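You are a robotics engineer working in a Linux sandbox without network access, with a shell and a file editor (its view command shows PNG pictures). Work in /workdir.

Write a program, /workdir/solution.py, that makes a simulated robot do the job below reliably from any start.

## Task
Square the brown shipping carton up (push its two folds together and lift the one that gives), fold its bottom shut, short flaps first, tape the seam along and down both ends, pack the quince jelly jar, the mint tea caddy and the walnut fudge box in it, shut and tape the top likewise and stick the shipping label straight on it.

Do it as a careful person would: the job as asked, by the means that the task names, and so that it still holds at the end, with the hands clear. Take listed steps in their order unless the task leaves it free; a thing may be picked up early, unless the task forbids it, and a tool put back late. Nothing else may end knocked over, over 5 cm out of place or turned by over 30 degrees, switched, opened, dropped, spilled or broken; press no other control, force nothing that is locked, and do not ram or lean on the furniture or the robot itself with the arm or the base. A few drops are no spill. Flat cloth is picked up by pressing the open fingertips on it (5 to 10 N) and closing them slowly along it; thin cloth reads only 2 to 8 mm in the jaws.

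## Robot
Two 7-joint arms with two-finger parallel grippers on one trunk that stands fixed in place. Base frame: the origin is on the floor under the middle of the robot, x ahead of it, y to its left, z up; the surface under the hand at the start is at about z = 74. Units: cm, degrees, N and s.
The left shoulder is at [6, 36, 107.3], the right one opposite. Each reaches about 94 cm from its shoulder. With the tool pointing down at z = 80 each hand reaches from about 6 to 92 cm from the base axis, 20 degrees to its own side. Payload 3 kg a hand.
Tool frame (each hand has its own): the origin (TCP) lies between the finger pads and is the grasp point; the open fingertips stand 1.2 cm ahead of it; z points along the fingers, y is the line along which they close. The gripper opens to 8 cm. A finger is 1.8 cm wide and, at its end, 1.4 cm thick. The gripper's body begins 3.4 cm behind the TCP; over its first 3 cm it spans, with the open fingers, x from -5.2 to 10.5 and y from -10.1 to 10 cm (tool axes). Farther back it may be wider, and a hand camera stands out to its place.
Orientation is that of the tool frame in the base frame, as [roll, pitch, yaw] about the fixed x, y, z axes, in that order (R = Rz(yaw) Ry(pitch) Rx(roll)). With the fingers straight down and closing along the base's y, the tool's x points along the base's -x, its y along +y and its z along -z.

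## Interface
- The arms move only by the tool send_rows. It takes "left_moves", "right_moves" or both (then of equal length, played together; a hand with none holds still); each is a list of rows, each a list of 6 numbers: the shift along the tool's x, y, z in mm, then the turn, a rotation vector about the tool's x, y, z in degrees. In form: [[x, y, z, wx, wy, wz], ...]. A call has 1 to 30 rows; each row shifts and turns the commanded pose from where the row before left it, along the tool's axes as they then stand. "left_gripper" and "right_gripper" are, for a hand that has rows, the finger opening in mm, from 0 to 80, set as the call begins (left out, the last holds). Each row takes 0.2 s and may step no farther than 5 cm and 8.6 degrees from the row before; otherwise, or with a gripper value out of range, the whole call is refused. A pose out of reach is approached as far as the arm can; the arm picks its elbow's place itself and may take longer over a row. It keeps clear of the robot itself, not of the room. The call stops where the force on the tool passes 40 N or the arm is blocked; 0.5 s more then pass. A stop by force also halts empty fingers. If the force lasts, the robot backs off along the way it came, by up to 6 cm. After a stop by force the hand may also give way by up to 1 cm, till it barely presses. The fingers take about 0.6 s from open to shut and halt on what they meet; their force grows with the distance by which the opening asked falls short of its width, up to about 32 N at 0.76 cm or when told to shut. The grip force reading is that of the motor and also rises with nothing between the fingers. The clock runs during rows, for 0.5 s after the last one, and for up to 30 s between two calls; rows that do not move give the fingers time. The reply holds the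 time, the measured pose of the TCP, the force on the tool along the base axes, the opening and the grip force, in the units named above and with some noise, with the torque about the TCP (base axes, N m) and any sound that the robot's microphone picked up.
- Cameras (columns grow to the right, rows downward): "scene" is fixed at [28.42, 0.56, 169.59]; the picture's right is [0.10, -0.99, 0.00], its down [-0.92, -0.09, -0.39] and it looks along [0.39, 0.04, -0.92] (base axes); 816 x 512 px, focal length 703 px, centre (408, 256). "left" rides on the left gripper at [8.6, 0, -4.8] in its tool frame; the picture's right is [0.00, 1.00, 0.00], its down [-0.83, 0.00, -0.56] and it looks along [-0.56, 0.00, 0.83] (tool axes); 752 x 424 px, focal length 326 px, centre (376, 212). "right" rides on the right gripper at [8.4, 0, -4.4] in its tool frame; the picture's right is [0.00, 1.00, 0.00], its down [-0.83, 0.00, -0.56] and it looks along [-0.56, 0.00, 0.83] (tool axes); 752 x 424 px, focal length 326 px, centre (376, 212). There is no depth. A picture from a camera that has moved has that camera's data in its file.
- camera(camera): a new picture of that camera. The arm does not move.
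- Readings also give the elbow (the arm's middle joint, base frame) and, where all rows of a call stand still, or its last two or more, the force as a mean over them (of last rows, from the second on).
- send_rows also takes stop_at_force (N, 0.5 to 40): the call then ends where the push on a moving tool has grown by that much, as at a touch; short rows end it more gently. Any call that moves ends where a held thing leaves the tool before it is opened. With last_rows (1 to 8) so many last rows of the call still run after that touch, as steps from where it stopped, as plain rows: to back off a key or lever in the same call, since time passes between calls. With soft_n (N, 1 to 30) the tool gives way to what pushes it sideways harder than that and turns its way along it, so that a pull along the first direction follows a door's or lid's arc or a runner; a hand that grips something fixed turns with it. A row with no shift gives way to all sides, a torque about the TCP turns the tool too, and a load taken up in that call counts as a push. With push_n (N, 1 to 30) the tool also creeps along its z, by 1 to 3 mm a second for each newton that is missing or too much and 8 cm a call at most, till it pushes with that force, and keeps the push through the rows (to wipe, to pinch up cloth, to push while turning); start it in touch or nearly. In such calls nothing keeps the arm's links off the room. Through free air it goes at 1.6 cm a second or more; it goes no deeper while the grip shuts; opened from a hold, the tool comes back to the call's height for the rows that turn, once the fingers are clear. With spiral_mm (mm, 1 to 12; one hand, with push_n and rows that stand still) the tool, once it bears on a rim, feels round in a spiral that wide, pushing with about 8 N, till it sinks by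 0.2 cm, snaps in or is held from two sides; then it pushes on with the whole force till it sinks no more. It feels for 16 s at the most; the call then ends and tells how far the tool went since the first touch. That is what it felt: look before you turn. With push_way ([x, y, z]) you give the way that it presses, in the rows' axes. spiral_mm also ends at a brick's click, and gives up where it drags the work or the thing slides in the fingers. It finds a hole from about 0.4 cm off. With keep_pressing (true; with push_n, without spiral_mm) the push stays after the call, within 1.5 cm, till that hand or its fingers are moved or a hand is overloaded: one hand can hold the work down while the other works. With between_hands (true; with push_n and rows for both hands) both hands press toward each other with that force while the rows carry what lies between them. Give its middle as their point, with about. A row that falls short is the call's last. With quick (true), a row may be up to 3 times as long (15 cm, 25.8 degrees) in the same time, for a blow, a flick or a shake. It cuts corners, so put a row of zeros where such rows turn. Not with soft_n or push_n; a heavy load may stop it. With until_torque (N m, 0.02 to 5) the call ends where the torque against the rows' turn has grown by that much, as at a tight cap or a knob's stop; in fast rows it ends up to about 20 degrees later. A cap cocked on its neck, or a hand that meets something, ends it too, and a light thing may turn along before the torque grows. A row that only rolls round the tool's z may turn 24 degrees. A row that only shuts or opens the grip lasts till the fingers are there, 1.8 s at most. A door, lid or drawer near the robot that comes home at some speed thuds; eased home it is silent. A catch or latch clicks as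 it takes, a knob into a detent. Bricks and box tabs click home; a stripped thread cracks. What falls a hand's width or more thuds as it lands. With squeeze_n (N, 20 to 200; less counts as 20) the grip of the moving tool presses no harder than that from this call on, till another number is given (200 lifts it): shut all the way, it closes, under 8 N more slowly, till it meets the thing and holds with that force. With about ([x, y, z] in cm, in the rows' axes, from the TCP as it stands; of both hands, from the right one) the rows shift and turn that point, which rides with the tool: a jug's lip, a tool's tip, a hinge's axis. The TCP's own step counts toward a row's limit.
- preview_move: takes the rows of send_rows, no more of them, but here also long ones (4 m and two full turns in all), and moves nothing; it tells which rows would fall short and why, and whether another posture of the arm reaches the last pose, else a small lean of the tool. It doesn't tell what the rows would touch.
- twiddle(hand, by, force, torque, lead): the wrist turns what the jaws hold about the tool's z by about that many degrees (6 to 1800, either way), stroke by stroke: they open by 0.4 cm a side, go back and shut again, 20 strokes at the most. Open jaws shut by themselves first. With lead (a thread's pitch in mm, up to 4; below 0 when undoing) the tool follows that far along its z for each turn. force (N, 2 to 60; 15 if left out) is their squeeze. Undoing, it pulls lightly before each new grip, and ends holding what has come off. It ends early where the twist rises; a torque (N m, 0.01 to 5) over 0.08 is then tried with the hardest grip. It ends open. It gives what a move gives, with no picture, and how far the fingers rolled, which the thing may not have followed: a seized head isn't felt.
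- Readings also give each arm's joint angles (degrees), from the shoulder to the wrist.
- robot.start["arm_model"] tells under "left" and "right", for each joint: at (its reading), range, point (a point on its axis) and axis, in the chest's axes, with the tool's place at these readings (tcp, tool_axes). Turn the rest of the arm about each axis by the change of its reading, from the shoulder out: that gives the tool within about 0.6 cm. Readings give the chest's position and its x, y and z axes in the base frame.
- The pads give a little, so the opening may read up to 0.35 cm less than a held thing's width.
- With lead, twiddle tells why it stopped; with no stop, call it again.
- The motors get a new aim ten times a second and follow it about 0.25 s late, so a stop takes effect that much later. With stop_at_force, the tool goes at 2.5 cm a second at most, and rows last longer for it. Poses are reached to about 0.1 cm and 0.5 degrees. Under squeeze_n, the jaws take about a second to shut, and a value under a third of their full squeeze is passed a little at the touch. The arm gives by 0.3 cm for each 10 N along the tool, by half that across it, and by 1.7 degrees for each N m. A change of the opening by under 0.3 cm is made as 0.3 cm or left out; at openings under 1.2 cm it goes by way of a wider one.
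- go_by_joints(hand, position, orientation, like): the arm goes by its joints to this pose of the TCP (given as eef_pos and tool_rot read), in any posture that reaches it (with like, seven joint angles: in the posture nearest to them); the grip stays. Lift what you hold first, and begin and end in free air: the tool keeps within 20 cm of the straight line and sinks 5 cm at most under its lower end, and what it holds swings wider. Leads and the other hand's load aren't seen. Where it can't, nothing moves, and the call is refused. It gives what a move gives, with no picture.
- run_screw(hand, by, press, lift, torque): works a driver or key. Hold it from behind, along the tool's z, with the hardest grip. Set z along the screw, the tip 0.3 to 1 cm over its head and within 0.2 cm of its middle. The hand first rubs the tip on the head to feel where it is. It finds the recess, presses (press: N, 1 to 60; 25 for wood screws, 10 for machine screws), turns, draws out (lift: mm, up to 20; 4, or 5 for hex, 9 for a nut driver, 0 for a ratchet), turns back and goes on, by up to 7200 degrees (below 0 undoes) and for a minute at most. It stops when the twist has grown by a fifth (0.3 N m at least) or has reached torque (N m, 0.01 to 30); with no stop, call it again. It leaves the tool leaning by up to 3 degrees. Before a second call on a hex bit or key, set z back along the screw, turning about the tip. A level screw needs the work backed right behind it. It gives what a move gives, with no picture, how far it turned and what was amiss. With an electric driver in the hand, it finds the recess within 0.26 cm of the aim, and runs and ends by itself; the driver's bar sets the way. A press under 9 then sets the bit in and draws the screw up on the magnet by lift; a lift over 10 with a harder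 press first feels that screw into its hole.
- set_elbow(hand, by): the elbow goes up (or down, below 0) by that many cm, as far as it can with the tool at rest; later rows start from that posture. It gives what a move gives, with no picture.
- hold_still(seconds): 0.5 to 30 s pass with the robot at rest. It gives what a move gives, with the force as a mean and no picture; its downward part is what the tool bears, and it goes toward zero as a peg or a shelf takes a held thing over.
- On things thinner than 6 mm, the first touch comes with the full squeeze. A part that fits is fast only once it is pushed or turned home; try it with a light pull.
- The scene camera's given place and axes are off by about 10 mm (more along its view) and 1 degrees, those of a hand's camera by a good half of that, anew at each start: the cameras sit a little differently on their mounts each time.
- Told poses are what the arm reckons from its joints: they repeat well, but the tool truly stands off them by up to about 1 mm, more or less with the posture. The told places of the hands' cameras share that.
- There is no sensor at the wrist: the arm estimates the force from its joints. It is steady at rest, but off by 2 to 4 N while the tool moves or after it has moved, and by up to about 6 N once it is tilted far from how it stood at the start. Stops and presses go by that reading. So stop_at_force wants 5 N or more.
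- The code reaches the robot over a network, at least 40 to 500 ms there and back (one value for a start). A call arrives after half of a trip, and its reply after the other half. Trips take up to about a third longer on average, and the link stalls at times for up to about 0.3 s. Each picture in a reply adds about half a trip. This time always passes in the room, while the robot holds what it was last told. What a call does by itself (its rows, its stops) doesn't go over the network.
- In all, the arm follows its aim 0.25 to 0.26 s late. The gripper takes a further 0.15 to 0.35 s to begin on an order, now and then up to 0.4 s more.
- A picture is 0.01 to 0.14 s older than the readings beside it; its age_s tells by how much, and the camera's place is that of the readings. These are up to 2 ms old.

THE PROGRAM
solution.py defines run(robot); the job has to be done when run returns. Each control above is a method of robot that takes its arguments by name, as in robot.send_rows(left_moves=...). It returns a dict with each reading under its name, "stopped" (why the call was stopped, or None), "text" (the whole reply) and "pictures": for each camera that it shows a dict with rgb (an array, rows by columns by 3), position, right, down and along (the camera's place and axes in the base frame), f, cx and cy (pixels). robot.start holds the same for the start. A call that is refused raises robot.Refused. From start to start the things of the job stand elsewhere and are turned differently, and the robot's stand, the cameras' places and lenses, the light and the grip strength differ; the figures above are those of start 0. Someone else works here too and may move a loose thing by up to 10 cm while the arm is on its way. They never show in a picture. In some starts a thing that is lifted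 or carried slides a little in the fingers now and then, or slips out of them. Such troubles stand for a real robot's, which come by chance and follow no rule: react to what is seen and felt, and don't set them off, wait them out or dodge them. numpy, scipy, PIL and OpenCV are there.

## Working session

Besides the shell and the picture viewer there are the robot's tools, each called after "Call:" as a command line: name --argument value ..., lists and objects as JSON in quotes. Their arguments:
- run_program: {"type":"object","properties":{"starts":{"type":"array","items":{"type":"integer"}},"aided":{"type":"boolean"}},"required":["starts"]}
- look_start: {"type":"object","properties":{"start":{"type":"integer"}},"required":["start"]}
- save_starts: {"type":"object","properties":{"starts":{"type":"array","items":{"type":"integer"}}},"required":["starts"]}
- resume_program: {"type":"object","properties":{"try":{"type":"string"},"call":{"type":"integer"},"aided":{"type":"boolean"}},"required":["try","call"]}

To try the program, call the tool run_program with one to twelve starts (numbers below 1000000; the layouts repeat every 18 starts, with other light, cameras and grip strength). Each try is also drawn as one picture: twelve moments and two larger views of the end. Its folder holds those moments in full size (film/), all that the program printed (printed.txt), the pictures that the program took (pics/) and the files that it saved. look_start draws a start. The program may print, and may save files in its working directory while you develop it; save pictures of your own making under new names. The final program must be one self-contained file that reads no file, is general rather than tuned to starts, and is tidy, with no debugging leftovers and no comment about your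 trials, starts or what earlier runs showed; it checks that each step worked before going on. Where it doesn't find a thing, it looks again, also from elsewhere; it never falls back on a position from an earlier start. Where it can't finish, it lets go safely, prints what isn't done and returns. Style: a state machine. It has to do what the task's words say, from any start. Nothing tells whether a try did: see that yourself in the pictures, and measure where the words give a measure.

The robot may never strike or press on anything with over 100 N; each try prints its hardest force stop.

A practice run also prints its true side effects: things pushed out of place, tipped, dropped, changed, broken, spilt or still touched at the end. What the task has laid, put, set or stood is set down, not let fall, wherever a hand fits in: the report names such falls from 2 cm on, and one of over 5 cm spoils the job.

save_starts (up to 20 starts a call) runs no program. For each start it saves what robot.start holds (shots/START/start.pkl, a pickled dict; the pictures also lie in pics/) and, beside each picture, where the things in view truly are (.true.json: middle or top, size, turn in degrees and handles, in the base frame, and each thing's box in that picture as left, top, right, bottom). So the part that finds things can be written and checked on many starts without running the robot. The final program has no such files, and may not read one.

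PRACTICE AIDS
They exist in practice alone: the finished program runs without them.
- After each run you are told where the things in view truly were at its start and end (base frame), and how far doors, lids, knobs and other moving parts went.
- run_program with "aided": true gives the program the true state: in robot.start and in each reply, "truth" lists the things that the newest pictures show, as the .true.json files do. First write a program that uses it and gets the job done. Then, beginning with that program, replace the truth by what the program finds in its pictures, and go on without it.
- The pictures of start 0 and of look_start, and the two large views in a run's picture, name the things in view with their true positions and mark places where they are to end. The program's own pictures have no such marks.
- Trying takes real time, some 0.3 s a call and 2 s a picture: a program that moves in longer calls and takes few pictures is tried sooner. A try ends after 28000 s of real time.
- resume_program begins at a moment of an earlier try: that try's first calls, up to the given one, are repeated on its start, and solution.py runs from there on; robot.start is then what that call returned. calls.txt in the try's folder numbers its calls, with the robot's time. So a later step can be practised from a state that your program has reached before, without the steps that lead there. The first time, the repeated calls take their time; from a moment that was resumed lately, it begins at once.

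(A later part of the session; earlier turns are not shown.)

```bash
cd /workdir; free -m; ls runs/070_start24 runs/070_start29; tail -5 runs/070_start24/printed.txt; grep '>' runs/070_start30/trace.txt | grep -v 'take_label' | cut -c1-170 | head -12; cat runs/070_start30/printed.txt | head -12 | cut -c1-200; grep -A3 -B12 'SETBACK pick_gift' runs/070_start20/trace.txt | cut -c1-190;  grep -m1 -B6 -A12 'SETBACK check_gift' runs/070_start20/trace.txt | cut -c1-220
```

```text
               total        used        free      shared  buff/cache   available
Mem:            3984         346        3650          13         210        3638
Swap:              0           0           0
runs/070_start24:
calls.txt
film
film.png
pics
printed.txt
solution.py
trace.txt

runs/070_start29:
pics
printed.txt
solution.py
trace.txt
   > jar 54.7,23.5,74.0 y12.6 sh0.92 col0.70  TRUE 54.6,23.6 y-178.0 t0
   > caddy 64.2,23.9,74.0 y-6.1 sh0.94 col0.81  TRUE 64.1,23.9 y-178.0 t0
   > fudge 73.7,24.2,74.0 y2.3 sh0.89 col0.85  TRUE 73.6,24.3 y-178.0 t0
   > gun 62.8,-46.2,74.0 y-3.6 sh0.91 col0.20  TRUE 62.6,-46.0 y-4.0 t0
   > label 72.2,-34.4,74.0 y-4.5 sh0.97 col0.84  TRUE 72.0,-34.3 y-4.0 t0
   > gift board 64.2,23.9,74.0 y2.1 sh0.84 col0.04  TRUE 64.1,24.0 y-178.0 t0
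   > mailing board 53.0,-40.2,74.0 y-4.4 sh0.59 col-0.02  TRUE 64.5,-40.9 y-4.0 t0
   > carton LY 64.3,-6.0 y0.3 s2 0,0,0,0/0,0,0,0 sh0.77 t3  TRUE LY 64.2,-6.0 y-0.0 s2 0,0,-0,0/0,0,-0,0
   > carton LY 64.3,-6.0 y0.1 s2 0,0,0,0/0,0,0,0 sh0.72 t1  TRUE LY 64.2,-6.0 y-0.0 s2 0,0,-0,0/0,0,0,0
   > carton LY 50.1,-3.7 y-0.4 s2 0,0,0,0/0,0,0,0 sh0.75 t1  TRUE LY 50.0,-3.7 y-0.7 s2 0,0,-0,0/0,0,0,0
   > carton LY 59.5,1.2 y-0.3 s89 0,0,0,0/0,0,0,0 sh0.85 t1  TRUE LY 59.3,1.3 y-0.6 s88 -1,0,0,1/0,0,0,0
   > carton ST 59.4,-7.7 y89.6 s75 -1,-1,1,2/0,0,0,0 sh0.74 t2  TRUE ST 59.2,-7.6 y89.3 s75 -2,0,0,1/0,-0,0,0
? mailing board survey #13 53.0,-40.2,74.0 y-4.4 sh0.59 col-0.02  TRUE 64.5,-40.9 y-4.0 t0
! pick_gift #236 stopped in row 6 (left hand): the held thing left the tool; the commanded pose is now the 
! tape #347 stopped in row 7 (left hand): the arm was blocked; the commanded pose is now the measured 
? carton check_tape #362 ST 59.7,-5.5 y0.1 s92 81,71,85,70/90,90,90,90 sh0.81 t1  TRUE ST 59.6,-5.4 y0.3 s91 92,90,90,90/90,90,90,90
? carton fold_long_flaps #365 ST 59.7,-5.5 y0.1 s91 82,71,91,70/90,90,90,90 sh0.82 t1  TRUE ST 59.6,-5.4 y0.3 s91 92,90,90,90/90,90,90,90
? carton tape #376 ST 59.6,-5.6 y0.6 s92 83,51,97,71/90,90,90,90 sh0.81 t0  TRUE ST 59.6,-5.5 y0.3 s91 92,90,90,90/90,90,90,90
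? label take_label #420 76.3,-32.4,72.8 y-4.5 sh0.56 col0.92  TRUE 72.0,-34.3 y-4.0 t0
? label take_label #422 76.1,-32.4,72.8 y-4.3 sh0.56 col0.86  TRUE 72.0,-34.3 y-4.0 t0
! take_label #424 stopped in row 10 (right hand): the force on the tool passed its limit at 48 N (the readin
? label take_label #432 None sh0.55 col0.87  TRUE 72.1,-34.3 y-5.0 t0
? label take_label #434 None sh0.48 col0.84  TRUE 72.1,-34.3 y-5.0 t0
? label take_label #436 None sh0.50 col0.85  TRUE 72.1,-34.3 y-5.0 t0
== spread_flaps 2 after call 183
 #184 542s look:917  L 55.0,9.4,109.0 F0,-1,-1 w8.01 q27,-1,1,117,2,60,-34 e32 R 55.0,-21.2,109.0 F2,1,-1 w8.01 q30,-9,-14,126,1,60,-44 e-36 
   > carton ST 63.8,-5.8 y-5.6 s92 -0,-71,-1,-72/90,90,90,90 sh0.86 t1  TRUE ST 63.7,-5.8 y-5.8 s93 -0,-73,0,-72/90,90,90,90
== pick_gift 0 after call 186
 #187 548s look:917  L 80.9,21.0,91.2 F0,-1,-1 w8.01 q14,48,-1,70,-13,61,-92 e29 
   > jar 80.8,21.2,74.0 y-12.3 sh0.86 col0.95  TRUE 80.8,21.1 y-21.0 t0
 #189 550s look:917  L 80.8,21.1,91.3 F0,-1,-2 w8.01 q14,48,-1,69,-12,62,-92 e29 
   > jar 80.8,21.2,74.0 y-37.5 sh0.72 col0.96  TRUE 80.8,21.1 y-21.0 t0
 #191 552s look:917  L 80.8,21.3,91.4 F0,-1,-2 w8.01 q14,48,-1,70,-13,61,-91 e29 
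   > jar 80.8,21.2,74.0 y-28.8 sh0.83 col0.96  TRUE 80.8,21.1 y-21.0 t0
 #193 554s look:917  L 80.8,21.3,91.3 F0,-1,-2 w8.01 q14,48,-1,70,-13,61,-91 e29 
   > jar 80.8,21.2,74.0 y-41.4 sh0.81 col0.96  TRUE 80.8,21.1 y-21.0 t0
!! SETBACK pick_gift the jar is not where it can be seen
== recover 0 after call 194
 #195 557s recover:1420  L 80.8,21.3,91.3 F0,-1,-2 w8.01 q14,48,-1,70,-13,61,-91 e29 
 #196 560s recover:1422  L 80.7,21.0,110.0 F0,-0,-1 w8.01 q15,44,-0,50,-12,85,-96 e29 
 #213 602s put_gift:1333  L 64.1,-1.6,85.1 F0,-1,-2 w5.32 q34,43,2,86,-14,57,-52 e20 
 #214 605s put_gift:1333  L 64.2,-1.6,80.5 F1,-0,2 w5.32 q34,48,1,85,-14,53,-51 e20 
 #215 608s put_gift:1337  L 64.2,-1.6,80.5 F1,-1,-0 w6.22 q34,48,1,85,-14,53,-52 e20 
 #216 613s put_gift:1339  L 64.0,-1.6,99.7 F1,-2,-2 w6.22 q33,33,3,82,-13,72,-55 e22 
== check_gift 0 after call 216
 #217 616s look:917  L 64.0,-3.7,102.6 F1,-1,-1 w8.01 q32,61,0,26,6,114,5 e19  left hand out of reach, approached as far as the arm can: row 11 (row 11: the arm is stretched; short by 0.3 cm and 3.0 degrees)
!! SETBACK check_gift a pose was out of reach
== recover 0 after call 217
 #218 618s recover:1420  L 64.0,-3.8,102.6 F1,-1,-1 w8.01 q32,61,0,26,6,114,5 e19 
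 #219 619s recover:1422  L 64.1,-3.8,102.7 F1,-0,-1 w8.01 q32,61,0,26,6,114,5 e19  left hand out of reach, approached as far as the arm can: row 1 (row 1: the arm is stretched; short by 1.4 cm and 0.0 degrees)
!! SETBACK recover a pose was out of reach
== recover 0 after call 219
 #220 621s recover:1420  L 64.1,-3.8,102.7 F1,-0,-1 w8.01 q32,61,0,26,6,114,5 e19 
 #221 622s recover:1422  L 64.0,-3.7,103.0 F1,0,-1 w8.01 q32,60,1,28,5,113,5 e19  left hand out of reach, approached as far as the arm can: row 1 (row 1: the arm is stretched; short by 1.3 cm and 0.0 degrees)
!! SETBACK recover a pose was out of reach
== recover 0 after call 221
 #222 624s recover:1420  L 64.0,-3.7,103.0 F1,-0,-1 w8.01 q32,60,1,28,5,113,6 e19 
 #223 625s recover:1422  L 64.0,-3.8,103.1 F1,0,-1 w8.01 q32,60,1,28,5,113,6 e19  left hand out of reach, approached as far as the arm can: row 1 (row 1: the arm is stretched; short by 1.4 cm and 0.0 degrees)
!! SETBACK recover a pose was out of reach
```

```bash
cd /workdir && ls && wc -l src/* && cat build.py && free -m && nproc
```

```text
build.py
dev
pics
runs
shots
solution.py
src
start0
tmp
trace.txt
  108 src/a_geometry.py
  138 src/b_views.py
  213 src/c_models.py
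  165 src/d_finding.py
  125 src/e_arms.py
  136 src/f_poses.py
  572 src/g_job.py
 1457 total
"""python3 build.py final|aided|shadow [extra files] [--resume RUN CALL] [--until STATE[:END]]"""
import sys, glob, re, pickle
mode = sys.argv[1]; args = sys.argv[2:]
s = ''.join(open(f).read() for f in sorted(glob.glob('/workdir/src/*.py')))
if mode != 'final':
    names = sorted(set(re.findall(r"(?:return|else|state = |: )\s*'([a-z_]+)'", s)) & set(re.findall(r'    def (\w+)\(self\):', s)) | {'survey', 'recover'})
    s += '\nSTATES_DEV = %r\n' % names + open('/workdir/dev/truth.py').read() + open('/workdir/dev/trace.py').read() + open(f'/workdir/dev/{mode}.py').read()
    for a in args:
        if a.endswith('.py'): s += open(a).read()
    if '--until' in args:
        st, _, end = args[args.index('--until') + 1].partition(':')
        s += f"\n_u = Job.{st}\nJob.{st} = lambda self: None if {end!r} in ('', self.end) else _u(self)\n"
    if '--resume' in args:
        run, call = args[args.index('--resume') + 1:][:2]
        name, state = pickle.load(open(f'/workdir/runs/{run}/log.pkl', 'rb'))['saves'][int(call)]
        s += f"""
_state = pickle.loads({pickle.dumps(state, 2)!r})
def _resume(self):
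    self.arms.wait(.5); self.arms.settle(); vars(self).update(_state); NCALL[0] += {call}
    c = self.carton; self.carton = Carton([0, 0], 0, True); vars(self.carton).update(c)
    return {name!r}
Job.survey = _resume
_Arms = Arms.__init__
def _ai(self, robot):
    self.robot, self.sounds = robot, []; self.reading = robot.hold_still(seconds=.5); self.settle()
Arms.__init__ = _ai
"""
open('/workdir/solution.py', 'w').write(s)
print(mode, len(s.split('\n')), 'lines')
               total        used        free      shared  buff/cache   available
Mem:            3984         341        3663          13         202        3643
Swap:              0           0           0
2
```

```bash
cd /workdir && cat src/a_geometry.py src/b_views.py
```

```text
"""Squares, shuts, tapes, packs and labels a shipping carton with two arms. Units: cm, degrees, N."""
import collections
import contextlib
import copy
import functools
import itertools
import math
import re

import cv2
import numpy as np
from scipy.optimize import least_squares
from scipy.spatial.transform import Rotation

# ---------------------------------------------------------------- geometry

X, Y, Z = np.eye(3)
TABLE = 74.0
HANDS = {'left': 1, 'right': -1}


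def unit(v):
    v = np.asarray(v, float)
    return v / np.linalg.norm(v)


def sin(degrees):
    return math.sin(math.radians(degrees))


def cos(degrees):
    return math.cos(math.radians(degrees))


def wrap(angle, period=360):
    return (angle + period / 2) % period - period / 2


def turn(axis, degrees):
    x, y, z = axis
    K = np.array([[0, -z, y], [z, 0, -x], [-y, x, 0]])
    return np.eye(3) + sin(degrees) * K + (1 - cos(degrees)) * K @ K


def axes(z, x):
    """Rotation with the given z axis and its x axis as near as can be to x."""
    z = unit(z)
    x = unit(np.asarray(x, float) - z * np.dot(x, z))
    return np.column_stack([x, np.cross(z, x), z])


def pose(position, R=np.eye(3)):
    T = np.eye(4)
    T[:3, :3], T[:3, 3] = R, position
    return T


def level(position, yaw):
    return pose(position, turn(Z, yaw))


def yaw_of(T):
    return math.degrees(math.atan2(T[1, 0], T[0, 0]))


def apply(T, points):
    return np.asarray(points, float) @ T[:3, :3].T + T[:3, 3]


def local(T, points):
    return (np.asarray(points, float) - T[:3, 3]) @ T[:3, :3]


def in_base(frames, parts, vectors, points=True):
    """Points or directions in the base frame, each given in the frame of its part."""
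    return np.einsum('nij,nj->ni', frames[parts, :3, :3], vectors) + points * frames[parts, :3, 3]


def shifted(T, by):
    return pose(T[:3, 3] + np.asarray(by, float), T[:3, :3])


def lifted(T, height):
    return pose([T[0, 3], T[1, 3], height], T[:3, :3])


def placed(R, tool_point, place):
    """Pose with rotation R that puts a point of the tool at a place."""
    return pose(np.asarray(place, float) - R @ np.asarray(tool_point, float), R)


def blend(A, B, share):
    spin = Rotation.from_matrix(A[:3, :3].T @ B[:3, :3]).as_rotvec()
    return pose(A[:3, 3] + share * (B[:3, 3] - A[:3, 3]), A[:3, :3] @ Rotation.from_rotvec(share * spin).as_matrix())


def apart(A, B):
    """Distance and angle between two poses."""
    angle = Rotation.from_matrix(A[:3, :3].T @ B[:3, :3]).magnitude()
    return float(np.linalg.norm(A[:3, 3] - B[:3, 3])), math.degrees(angle)


def both(make):
    """What make gives for each side (1 is left), by hand."""
    return {hand: make(side) for hand, side in HANDS.items()}


DOWN = axes(-Z, -X)


# ---------------------------------------------------------------- pictures

DIRECTIONS = 12

# Colours, as the logarithms of red over green, blue over green and green, each with its spread.
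COLOURS = {
    'mat': ((-.1, -.26, 4.3), (.14, .14, 1.5)), 'card': ((.33, -.46, 4.3), (.2, .25, 2)),
    'gift board': ((.31, -.48, 4.7), (.17, .2, 1)), 'mailing board': ((.28, -.43, 5), (.2, .2, 1)),
    'jar': ((.28, -.8, 4.6), (.2, .25, 1.2)), 'caddy': ((-.48, -.61, 4.4), (.25, .3, 1)),
    'fudge': ((.12, -.19, 5.2), (.17, .17, .8)), 'label': ((.04, -.05, 5.45), (.15, .15, .7)),
    'gun': ((1.05, -.17, 4.3), (.45, .25, 1)),
}


class View:
    """A hand camera's picture with the camera's pose."""

    def __init__(self, hand, picture, mount=np.eye(4)):
        self.hand, self.rgb = hand, np.ascontiguousarray(picture['rgb'])
        self.f, self.centre = picture['f'], np.array([picture['cx'], picture['cy']], float) - .5
        self.told = pose(picture['position'], axes(picture['along'], picture['right']))
        self.T = self.told @ mount
        self.size = np.array(self.rgb.shape[1::-1])
        self.maps = {}

    def project(self, points):
        p = local(self.T, points)
        return self.centre + self.f * p[..., :2] / np.maximum(p[..., 2:], 1e-3)

    def rays(self, pixels):
        p = (np.asarray(pixels, float) - self.centre) / self.f
        return np.concatenate([p, np.ones_like(p[..., :1])], -1)

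    def on_plane(self, pixels, height):
        d = self.rays(pixels) @ self.T[:3, :3].T
        return self.T[:3, 3] + d * (height - self.T[2, 3]) / np.minimum(d[..., 2:], -1e-3)

    def free(self, pixels, margin=3):
        """Which pixels lie inside the picture and clear of the camera's own open fingers."""
        u, v = np.moveaxis(self.rays(pixels)[..., :2], -1, 0)
        inside = ((pixels >= margin) & (pixels <= self.size - 1 - margin)).all(-1)
        return inside & ~((v > .2) & (abs(u) > .3) & (abs(u) < .62 + 1.3 * (v - .2)))

    def usable(self):
        return self.free(np.dstack(np.meshgrid(*map(np.arange, self.size))))

    def tones(self):
        return cv2.GaussianBlur(np.log(self.rgb + np.float32(10)), (0, 0), .9)

    def gaps(self):
        """For each direction, the distance from each pixel to the nearest edge that runs that way."""
        dx, dy = (cv2.Sobel(self.tones, -1, *order, scale=125) for order in ((1, 0), (0, 1)))
        edges = (cv2.Canny(np.int16(dx), np.int16(dy), EDGE[0], EDGE[1], L2gradient=True) > 0) & self.usable
        a, b = (cv2.GaussianBlur(term.sum(2), (0, 0), 1.5) for term in (-2 * dx * dy, dy * dy - dx * dx))
        direction = np.arctan2(a, b) * DIRECTIONS / (2 * np.pi)
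        return np.array([cv2.distanceTransform(np.uint8(~edges | (abs(wrap(direction - k, DIRECTIONS)) > 1)), cv2.DIST_L2, 3)
                         for k in range(DIRECTIONS)])

    def support(self, tolerance):
        """By direction and pixel: near 1 on an edge, and near 0 on average, however busy the picture is."""
        if tolerance not in self.maps:
            near = np.exp(-.5 * (self.gaps / np.float32(tolerance)) ** 2)
            self.maps[tolerance] = np.array([m - cv2.blur(m, (61, 61)) for m in near]) * self.usable
        return self.maps[tolerance]

    def likeness(self, colour):
        """By pixel: 1 where it has this colour, -1 where it has another, 0 where nothing is seen."""
        if colour not in self.maps:
            middle, spread = np.float32(COLOURS[colour])
            off = (self.tones @ np.float32([[1, 0, 0], [-1, -1, 1], [0, 1, 0]]) - middle) / spread
            self.maps[colour] = (2 * np.exp(-.5 * (off ** 2).sum(2) ** 2) - 1) * self.usable
        return self.maps[colour]

    def trace(self, points, tangents=Z, shifts=np.zeros((1, 3))):
        """For each shift of the points: the direction of their tangents in the picture, their row and their column."""
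        R = self.T[:3, :3]
        x, y, z = np.float32(local(self.T, points).T)[:, None] + np.float32(shifts @ R).T[..., None]
        u, v = x / np.maximum(z, 1e-3), y / np.maximum(z, 1e-3)
        dx, dy, dz = np.float32(tangents @ R).T
        direction = np.int32(np.arctan2(dy - v * dz, dx - u * dz) * (DIRECTIONS / np.pi) + (DIRECTIONS + .5)) % DIRECTIONS
        column, row = (np.int32(np.clip(self.f * w + float(c + .5), 0, n - 1)) for w, c, n in zip((u, v), self.centre, self.size))
        return direction, row, column

    def edge_near(self, pixels, normals, reach):
        """How far along each normal the clearest edge within reach lies, and whether there is one."""
        steps = np.arange(-reach - 1, reach + 1.1, .5)
        slope = 0
        for aside in (-1.5, 0, 1.5):
            line = (pixels + aside * normals[:, ::-1] * [1, -1])[:, None] + steps[:, None] * normals[:, None]
            tones = cv2.remap(self.tones, np.float32(line), None, cv2.INTER_LINEAR)
            slope = slope + (tones[:, 2:] - tones[:, :-2]) / 3
        slope = np.linalg.norm(slope, axis=2)
        before, at, after = slope[:, :-2], slope[:, 1:-1], slope[:, 2:]
        merit = np.sqrt(at) * ((at >= before) & (at > after) & (at > EDGE[2])) * np.exp(-(steps[2:-2] / reach) ** 2)
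        best = np.arange(len(pixels)), merit.argmax(1)
        between = (after - before)[best] / np.maximum((2 * at - before - after)[best], 1e-6) / 4
        return steps[2:-2][best[1]] + between, merit[best] > 0


EDGE = [35, 80, .03]


def calibrate(views):
    """Corrections to the told mounts of the hand cameras, from features matched between overlapping views."""
    sift, matcher, found = cv2.SIFT_create(2500, contrastThreshold=.012), cv2.BFMatcher(), []
    for view in views:
        grey = cv2.cvtColor(view.rgb, cv2.COLOR_RGB2GRAY)
        keys, marks = sift.detectAndCompute(np.uint8(255 * np.sqrt(grey / 255)), None)
        pixels = np.array([k.pt for k in keys]) - .25
        keep = view.free(pixels) & (np.array([k.size for k in keys]) < 12)
        found.append((view.rays(pixels[keep]), np.sqrt(marks[keep] / marks[keep].sum(1, keepdims=True))))
    pairs = []
    for i, j in itertools.combinations(range(len(views)), 2):
        good = [a for a, b in matcher.knnMatch(found[i][1], found[j][1], k=2) if a.distance < .8 * b.distance]
        pairs.append((views[i], views[j], found[i][0][[m.queryIdx for m in good]], found[j][0][[m.trainIdx for m in good]]))

    def mounts(p):
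        return {hand: pose(q[:3], Rotation.from_rotvec(q[3:], degrees=True).as_matrix()) for hand, q in zip(HANDS, p.reshape(2, 6))}

    def misses(p):
        M, out = mounts(p), []
        for a, b, ra, rb in pairs:
            T = np.linalg.inv(a.told @ M[a.hand]) @ b.told @ M[b.hand]
            E = np.cross(T[:3, 3], T[:3, :3].T).T
            la, lb = rb @ E.T, ra @ E
            out.append(a.f * (ra * la).sum(1) / np.sqrt((la[:, :2] ** 2 + lb[:, :2] ** 2).sum(1) + 1e-12))
        return np.concatenate(out)

    p = np.zeros(12)
    for scale, gate in ((3, 14), (1, 6), (.4, 2)):
        use = abs(misses(p)) < gate
        p = least_squares(lambda q: np.r_[misses(q)[use], q * .6], p, loss='cauchy', f_scale=scale).x
    return mounts(p), int((abs(misses(p)) < .8).sum())
```

```bash
cd /workdir && cat src/c_models.py
```

```text
# ---------------------------------------------------------------- the things of the job

LENGTH, WIDTH, CARD, FLAP = 11., 7.5, .35, 7.6   # half inner length, half inner width, thickness, flap depth
SHORT_HINGE, LONG_HINGE, LID = 4.7, 5.1, 5.3     # heights over the middle of the walls
FLAT = 2.                                        # angle between the walls of the flat carton
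BOARD = 1.2
GIFTS = {'jar': 7.1, 'caddy': 7.5, 'fudge': 4.}  # heights, in the order of packing
BOARDS = {'gift board': tuple(GIFTS), 'mailing board': ('gun', 'label')}
LABEL = np.array([5.7, 3.8, 8.7])                # half length, half width, height on the feeder

# Room that each thing takes up, as ranges of x, y and z in its own frame, whose origin is on the table.
BULK = {
    'mailing board': [((-16.5, 16.5), (-13.75, 13.75), (-2, BOARD))],
    'gift board': [((-14.5, 14.5), (-5, 5), (-2, BOARD))],
    'label': [((-3.3, 8.5), (-6, 6), (0, 8.7)), ((-5.7, 0), (-3.8, 3.8), (8, 8.8))],
    'gun': [((-15.3, 0), (-2.7, -.7), (0, 5.6)), ((-1.7, 9.3), (-2, 4), (0, 7)), ((1, 6.6), (-4.6, 6.5), (0, 7)),
            ((9, 15.4), (-6.3, 0), (0, 7))],
    'jar': [((-2.7, 2.7), (-2.7, 2.7), (0, 8.3))],
    'caddy': [((-2.6, 2.6), (-2.6, 2.6), (0, 8.7))],
    'fudge': [((-2.3, 2.3), (-3.75, 3.75), (0, 5.2))],
}


def lattice(*ranges):
    """Points about a centimetre apart that fill a box."""
    return np.array(list(itertools.product(*(np.linspace(a, b, 2 + int((b - a) / 1.3)) for a, b in ranges))))


def hand_points(opening):
    fingers = [lattice((-.9, .9), sorted(side * np.array([opening / 2, opening / 2 + thick])), height)
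               for side in (1, -1) for thick, height in ((1.4, (0, 1.2)), (2.6, (-3.4, -1)))]
    return np.vstack(fingers + [lattice((-2.1, 2.9), (-10.1, 10.1), (-6, -3.4)), lattice((-5.2, -2.1), (-3, 3), (-7, -5.5)),
                                lattice((2.9, 10.9), (-2.6, 2.6), (-6, -4.6))])


def clearance(points, things):
    """Least distance from the points to any of the things; below zero inside one."""
    least = math.inf
    for name, T in things.items():
        p = local(T, points)
        for box in np.array(BULK[name]):
            out = abs(p - box.mean(1)) - np.diff(box)[:, 0] / 2
            least = min(least, (np.linalg.norm(np.maximum(out, 0), axis=1) + np.minimum(out.max(1), 0)).min())
    return least


def rectangle(x, y, z, count=60):
    """Points and tangents along a level rectangle."""
    corners = np.array([(x[0], y[0], z), (x[1], y[0], z), (x[1], y[1], z), (x[0], y[1], z)])
    sides = np.roll(corners, -1, 0) - corners
    counts = np.ceil(count * abs(sides).sum(1) / abs(sides).sum())
    return np.array([[*(corner + side * (k + .5) / n), *unit(side)] for corner, side, n in zip(corners, sides, counts) for k in np.arange(n)])


def ring(x, y, z, radius):
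    return np.array([[x + radius * cos(a), y + radius * sin(a), z, -sin(a), cos(a), 0] for a in range(0, 360, 10)])


# The outline of each thing's top, and the part of the top that has its colour.
TOPS = {
    'mailing board': (rectangle((-16.5, 16.5), (-13.75, 13.75), BOARD), lattice((-15, 15), (-12, 12), (BOARD, BOARD))[::26]),
    'gift board': (rectangle((-14.5, 14.5), (-5, 5), BOARD), lattice((-13.5, 13.5), (-4, 4), (BOARD, BOARD))[::10]),
    'label': (rectangle((-5.8, 5.8), (-3.85, 3.85), 8.8), lattice((-5, 5), (-3.2, 3.2), (8.7, 8.7))[::6]),
    'gun': (np.vstack([rectangle((-15.3, -2.3), (-2.7, -.7), 5.4, 40), ring(3.8, .95, 6.6, 3.75), ring(3.8, .95, 6.6, 5.5)]),
            lattice((-14.5, -3), (-1.7, -1.7), (5.6, 5.6))[::4]),
    'jar': (ring(0, 0, 8.25, 2.6), ring(0, 0, 8.3, 1.7)[::4, :3]),
    'caddy': (ring(0, 0, 8.6, 2.58), ring(0, 0, 8.7, 1.7)[::4, :3]),
    'fudge': (rectangle((-2.3, 2.3), (-3.75, 3.75), 5.2, 40), lattice((-1.7, 1.7), (-3, 3), (5.2, 5.2))[::4]),
}


def plate_rims(halves):
    """Points along the rims of plates: the plate of each, its place and tangent there, and the two faces that meet at it."""
    rims = []
    for part, half in enumerate(halves):
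        for along, a, b in itertools.product((0, 1), (1, -1), (1, -1)):
            tangent, faces = np.eye(3)[along], a * np.eye(3)[1 - along] + b * Z
            if part < 4 or faces[1] >= 0:
                rims += [(part, faces * half + at * tangent, tangent, faces)
                         for at in np.linspace(.6 - half[along], half[along] - .6, round(2 * half[along]))]
    return [np.array(column) for column in zip(*rims)]


class Model:
    """Something that stands at a place, turned by a yaw, and is made of parts that each have a frame."""

    def changed(self, **changes):
        other = copy.deepcopy(self)
        vars(other).update(changes)
        return other

    def nudged(self, by):
        return self.changed(place=self.place + by[:2], yaw=wrap(self.yaw + by[2]))


class Thing(Model):
    """A rigid thing that stands level, known by its top."""
    slack = np.array([3, 3, 10.])

    def __init__(self, name, T):
        self.name, self.place, self.height, self.yaw = name, T[:2, 3], T[2, 3], yaw_of(T)

    @property
    def T(self):
        return level([*self.place, self.height], self.yaw)

    def frames(self):
        return self.T[None]

    def faces(self, frames):
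        return apply(frames[0], TOPS[self.name][1])

    def edges(self, frames, eye, depth=1):
        outline = TOPS[self.name][0]
        return np.zeros(len(outline), int), outline[:, :3], outline[:, 3:]


class Carton(Model):
    """The carton as four walls and eight flaps.

    In its frame, x runs along the seam and z toward the end that is being worked on. That end is up when the
    carton stands and faces the robot when it lies on a short wall. Flaps are listed for that end and then the
    other, each as +x, +y, -x, -y, in degrees folded inward. skew is the angle between the walls.
    """
    name = 'card'
    WALLS = np.array([(WIDTH, SHORT_HINGE, CARD / 2), (LENGTH, LONG_HINGE, CARD / 2)] * 2)
    HALVES = np.vstack([WALLS] + [WALLS * [1, 0, 1] + [-.3, FLAP / 2, 0]] * 2)
    RIMS = plate_rims(HALVES)

    def __init__(self, place, yaw, lying, skew=90.):
        self.place, self.yaw, self.lying, self.skew = np.array(place[:2], float), yaw, lying, skew
        self.flaps = np.zeros((2, 4))
        self.taped = [False, False]

    @property
    def foot(self):
        return LID if self.taped[1] else LONG_HINGE + FLAP

    @property
    def T(self):
        if not self.lying:
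            return level([*self.place, TABLE + self.foot], self.yaw)
        R = turn(Z, self.yaw) @ turn(Y, -90) @ turn(Z, 90 - self.skew)
        return pose([*self.place, TABLE + CARD + LENGTH * sin(self.skew)], R)

    @property
    def slack(self):
        """How freely place, yaw, skew and the upper flaps may be fitted."""
        return np.array([3, 3, 10, 10 * (self.skew > 10)] + [0 if self.lying or self.taped[0] else 5] * 4)

    def nudged(self, by):
        other = super().nudged(by)
        other.skew += by[3]
        other.flaps[0] += by[4:]
        return other

    def frames(self):
        """Frames of the walls and of the flaps, with x along the plate and z across its thickness."""
        short = np.array([cos(self.skew), sin(self.skew), 0])
        along = np.array([short, -X, -short, X])
        out = np.cross(along, Z)
        middles = np.array([LENGTH * X, WIDTH * short, -LENGTH * X, -WIDTH * short]) + CARD / 2 * out
        frames = np.tile(np.eye(4), (3, 4, 1, 1))
        frames[:, :, :3, 0], frames[0, :, :3, 1], frames[0, :, :3, 3] = along, Z, middles
        for flaps, end, angles in zip(frames[1:], (Z, -Z), np.radians(self.flaps)[..., None]):
            flaps[:, :3, 1] = end * np.cos(angles) - out * np.sin(angles)
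            flaps[:, :3, 3] = middles + self.WALLS[:, 1:2] * end + FLAP / 2 * flaps[:, :3, 1]
        frames[..., :3, 2] = np.cross(frames[..., :3, 0], frames[..., :3, 1])
        return self.T @ frames.reshape(-1, 4, 4)

    def faces(self, frames):
        spots = self.HALVES[:, None] * [(a, b, 0) for a in (-.75, 0, .75) for b in (-.6, .6)]
        return (spots @ frames[:, :3, :3].swapaxes(1, 2) + frames[:, None, :3, 3]).reshape(-1, 3)

    def edges(self, frames, eye, depth=1):
        """The points that outline a plate as seen from eye and that no other plate hides, or with more depth, backs."""
        parts, points, tangents, faces = self.RIMS
        eyes = np.einsum('ni,nij->nj', eye - frames[:, :3, 3], frames[:, :3, :3])
        outline = (faces * eyes[parts] > self.HALVES[parts]).sum(1) == 1
        parts, points, tangents = parts[outline], points[outline], tangents[outline]
        rays = (in_base(frames, parts, points) - eye) @ frames[:, :3, :3] + 1e-9
        a, b = ((side * self.HALVES - eyes)[:, None] / rays for side in (1, -1))
        hits = np.minimum(a, b).max(2) < np.minimum(np.maximum(a, b).min(2), depth)
        hinged = np.where((parts < 4) & (tangents[:, 0] > 0), parts + np.where(points[:, 1] > 0, 4, 8), parts)
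        hits[[parts, hinged], np.arange(len(parts))] = False
        seen = ~hits.any(0)
        return parts[seen], points[seen], tangents[seen]

    def flipped(self):
        """The carton with its other end as the one that is being worked on."""
        return self.changed(skew=180 - self.skew, flaps=self.flaps[::-1, [2, 1, 0, 3]], taped=self.taped[::-1])

    def postures(self):
        """The ways in which the carton may have come to rest if a step went wrong."""
        standing = self.changed(lying=False, skew=90., taped=[False, self.taped[1]])
        ways = [standing, standing.changed(lying=True, yaw=0)]
        if self.taped[1]:
            return ways + [standing.flipped()]
        return ways + [Carton(self.place, 0, True, FLAT)]

    def facing(self, yaw):
        """The standing carton, described from whichever of its two ends brings its yaw nearer to this one."""
        if abs(wrap(self.yaw - yaw)) <= 90:
            return self
        return self.changed(yaw=wrap(self.yaw + 180), flaps=np.roll(self.flaps, 2, 1))

    def grounded(self, T, gap=0):
        """Pose T of the carton, moved up or down to leave this gap to the table."""
        ends = [LID if taped else LONG_HINGE + FLAP for taped in self.taped]
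        corners = list(itertools.product((-LENGTH - CARD, LENGTH + CARD), (-WIDTH - CARD, WIDTH + CARD), (ends[0], -ends[1])))
        return shifted(T, Z * (TABLE + gap - apply(T, corners)[:, 2].min()))
```

```bash
cd /workdir && cat src/d_finding.py
```

```text
# ---------------------------------------------------------------- finding things

STILL = np.zeros((1, 3))


def merit(model, views, tolerance, shifts=STILL):
    """For each shift of the model: how well the pictures bear out its edges, and how well its colour."""
    frames, edges, colour, count = model.frames(), 0, 0, 0
    for view in views:
        parts, points, tangents = model.edges(frames, view.T[:3, 3])
        spots = view.trace(in_base(frames, parts, points), in_base(frames, parts, tangents, False), shifts)
        edges, count = edges + view.support(tolerance)[spots].sum(1), count + len(parts)
        colour = colour + view.likeness(model.name)[view.trace(model.faces(frames), Z, shifts)[1:]].mean(1)
    return edges / count, colour / len(views), count


def search(model, views, reach, swing, step, spin, keep=1):
    """The best placings of a model, on a grid of shifts and turns about where it stands."""
    xs, ys, yaws = (np.arange(-(most // by), most // by + 1) * by for most, by in zip((*np.broadcast_to(reach, 2), swing), (step, step, spin)))
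    shifts = np.array(list(itertools.product(xs, ys, [0])))
    scale = np.mean([view.f / np.linalg.norm(view.T[:3, 3] - model.T[:3, 3]) for view in views])
    tolerance = min((2, 3.5, 6), key=lambda pixels: abs(pixels - .6 * step * scale))
    scores = []
    for yaw in yaws:
        edges, colour, _ = merit(model.changed(yaw=model.yaw + yaw), views, tolerance, shifts)
        scores.append(edges + P['colour'] * colour)
    scores, found = np.array(scores), []
    for _ in range(keep):
        i, j = np.unravel_index(scores.argmax(), scores.shape)
        found.append(model.changed(place=model.place + shifts[j, :2], yaw=wrap(model.yaw + yaws[i])))
        scores[np.ix_(abs(yaws - yaws[i]) <= 3 * spin, abs(shifts - shifts[j]).max(1) <= 2 * step)] = -9
    return found


def sightings(model, view, reach, depth=1):
    """The model's edge points that are in view, the normals there, and where the picture has an edge near them, if it has."""
    frames = model.frames()
    parts, points, tangents = model.edges(frames, view.T[:3, 3], depth)
    pixels, further = (view.project(in_base(frames, parts, points + k * tangents)) for k in (0, .1))
    normals = (further - pixels)[:, ::-1] * [1, -1]
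    normals /= np.linalg.norm(normals, axis=1, keepdims=True) + 1e-9
    offsets, met = view.edge_near(pixels, normals, reach)
    return [column[view.free(pixels)] for column in (met, parts, points, normals, pixels + offsets[:, None] * normals)]


def fit(model, views, reaches=(5, 3, 2)):
    """Draws a model onto the edges in the pictures."""
    for reach in reaches:
        marks = [[column[met] for column in columns] for met, *columns in (sightings(model, view, reach) for view in views)]

        def misses(by):
            frames = model.nudged(by * model.slack).frames()
            return np.concatenate([((view.project(in_base(frames, parts, points)) - goals) * normals).sum(1)
                                   for view, (parts, points, normals, goals) in zip(views, marks)] + [by])

        model = model.nudged(least_squares(misses, 0. * model.slack, loss='cauchy', f_scale=reach / 3, ftol=1e-3).x * model.slack)
    return model


def borne_out(model, views):
    """The share of the model's outline that lies on edges in the pictures."""
    frames, gaps, count = model.frames(), [], 0
    for view in views:
        parts, points, tangents = model.edges(frames, view.T[:3, 3], depth=9)
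        spots = view.trace(in_base(frames, parts, points), in_base(frames, parts, tangents, False))
        gaps += list(view.gaps[spots][view.usable[spots[1:]]])
    return np.less(gaps, 2.2).sum() / max(len(gaps), 25)


def settle_flaps(carton, views):
    """Tries each upper flap at all angles and leaves it at the one that the pictures bear out best."""
    for flap in (1, 3, 0, 2):
        options = []
        for change in np.arange(-168, 169, 6):
            other = carton.changed()
            other.flaps[0, flap] += change
            if -125 < other.flaps[0, flap] < (100 if flap % 2 else 150):
                options.append((worth(other, views) - P['prior'] * min(abs(change) / 30, 1), other))
        carton = max(options, key=lambda option: option[0])[1]
    return carton


def worth(model, views):
    edges, colour, count = merit(model, views, 2)
    return (edges[0] - P['base'] + P['fc'] * colour[0]) * count


def best(options, views, count=1):
    return sorted(options, key=lambda option: -worth(option, views))[:count]


def find_carton(views, guess, reach=12, swing=24):
    """The carton near where and as it is guessed to be, or None if the pictures do not bear that out."""
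    flat, loose = guess.skew < 10, guess.flaps[:, ::2].max() < 30
    skews = [guess.skew] if flat else (78, 90, 102) if loose else [90]
    rough = [found for skew in skews for found in search(guess.changed(skew=skew), views, reach, swing, 1.2, 6, keep=3)]
    finer = [search(option.changed(skew=option.skew + change), views, 1.5, 6, .5, 2)[0]
             for option in rough for change in ([0] if flat else (-4, 0, 4))]
    carton, = best([fit(option, views, (5, 3)) for option in best(finer, views, 4)], views)
    for _ in range(2):
        if len(views) > 1 and carton.slack.all():
            carton = settle_flaps(carton, views)
        carton = fit(carton, views)
    return carton if borne_out(carton, views) > .58 else None


def find_lost_carton(views, carton):
    found = [find_carton(views, posture, 18, 90) for posture in carton.postures()]
    return max(filter(None, found), key=lambda option: worth(option, views), default=None)


def find_thing(name, views, guess, reach=13, swing=45, shaded=False):
    """The pose of a thing near the guessed one and at its height, or None if the pictures show none."""
    radius = np.linalg.norm(TOPS[name][0][:, :2], axis=1).max()
    spin, turns = min(15, 75 / radius), radius > 3
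    rough = search(Thing(name, guess), views, reach, swing * turns, min(1.3, radius / 3), spin, keep=5)
    finer = [search(option, views, 1.3, spin * turns, .3, spin / 3)[0] for option in rough]
    thing, = best([fit(option, views) for option in best(finer, views, 4)], views)
    SEEN.append((name, borne_out(thing, views), merit(thing, views, 2)[1][0]))
    if borne_out(thing, views) > .55 and (shaded or merit(thing, views, 2)[1][0] > -.15):
        return thing.T


def find_edge(views):
    """The x of the mat's near edge."""
    xs = np.arange(30, 75, .25)
    rows = np.array([(x, y, TABLE) for x in xs for y in range(-20, 21, 2)])
    mat = sum(view.likeness('mat')[view.trace(rows)[1:]] for view in views).reshape(len(xs), -1).mean(1)
    rise = np.convolve(mat, np.repeat([1, -1], 10), 'valid')
    return xs[rise.argmax() + 10] if rise.max() > 10 else None


def find_all(views):
    """The mat's edge, the flat carton and the other things by name, each None if it is not seen."""
    middle, table = level([72, 0, TABLE], 0), (26, 56)
    things = {name: find_thing(name, views, middle, table, 90) for names in BOARDS.values() for name in names}
    for board, names in BOARDS.items():
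        places = [things[name][:3, 3] for name in names if things[name] is not None]
        things[board] = find_thing(board, views, pose(np.mean(places, 0)), 15, 90, shaded=True) if places else None
    return find_edge(views), find_carton(views, Carton(middle[:3, 3], 0, True, FLAT), (20, 30), 30), things


def find_stuck_label(views, carton):
    """The pose of the label's middle on the carton's top, or None."""
    T = find_thing('label', views, shifted(carton.T, (LID - LABEL[2]) * Z), 10)
    return None if T is None else shifted(T, LABEL[2] * Z)


def is_taped(views, carton):
    """Whether there is tape on both sides of the seam all along it. Next to bare card it is more orange, or it shines."""
    spots = np.array([[(x, y, LID) for x in np.arange(-10, 10.1)] for y in (-.7, .7, -5, 5)])
    taped = False
    for view in views:
        spot = view.trace(apply(carton.T, spots.reshape(-1, 3)))[1:]
        _, green, blue = view.tones[spot].reshape(4, -1, 3).T.swapaxes(1, 2)
        bluer, brighter = (tone[:2] - np.median(tone[2:]) for tone in (blue - green, green))
        taped = taped | view.usable[spot].reshape(4, -1)[:2] & ((bluer < -.15) | (bluer > .1) & (brighter > .1))
    SEEN.append(('tape', taped.mean(1)))
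    return taped.mean(1).min() > .85


SEEN = []
P = dict(colour=.12, base=.25, fc=.12, prior=3)
```

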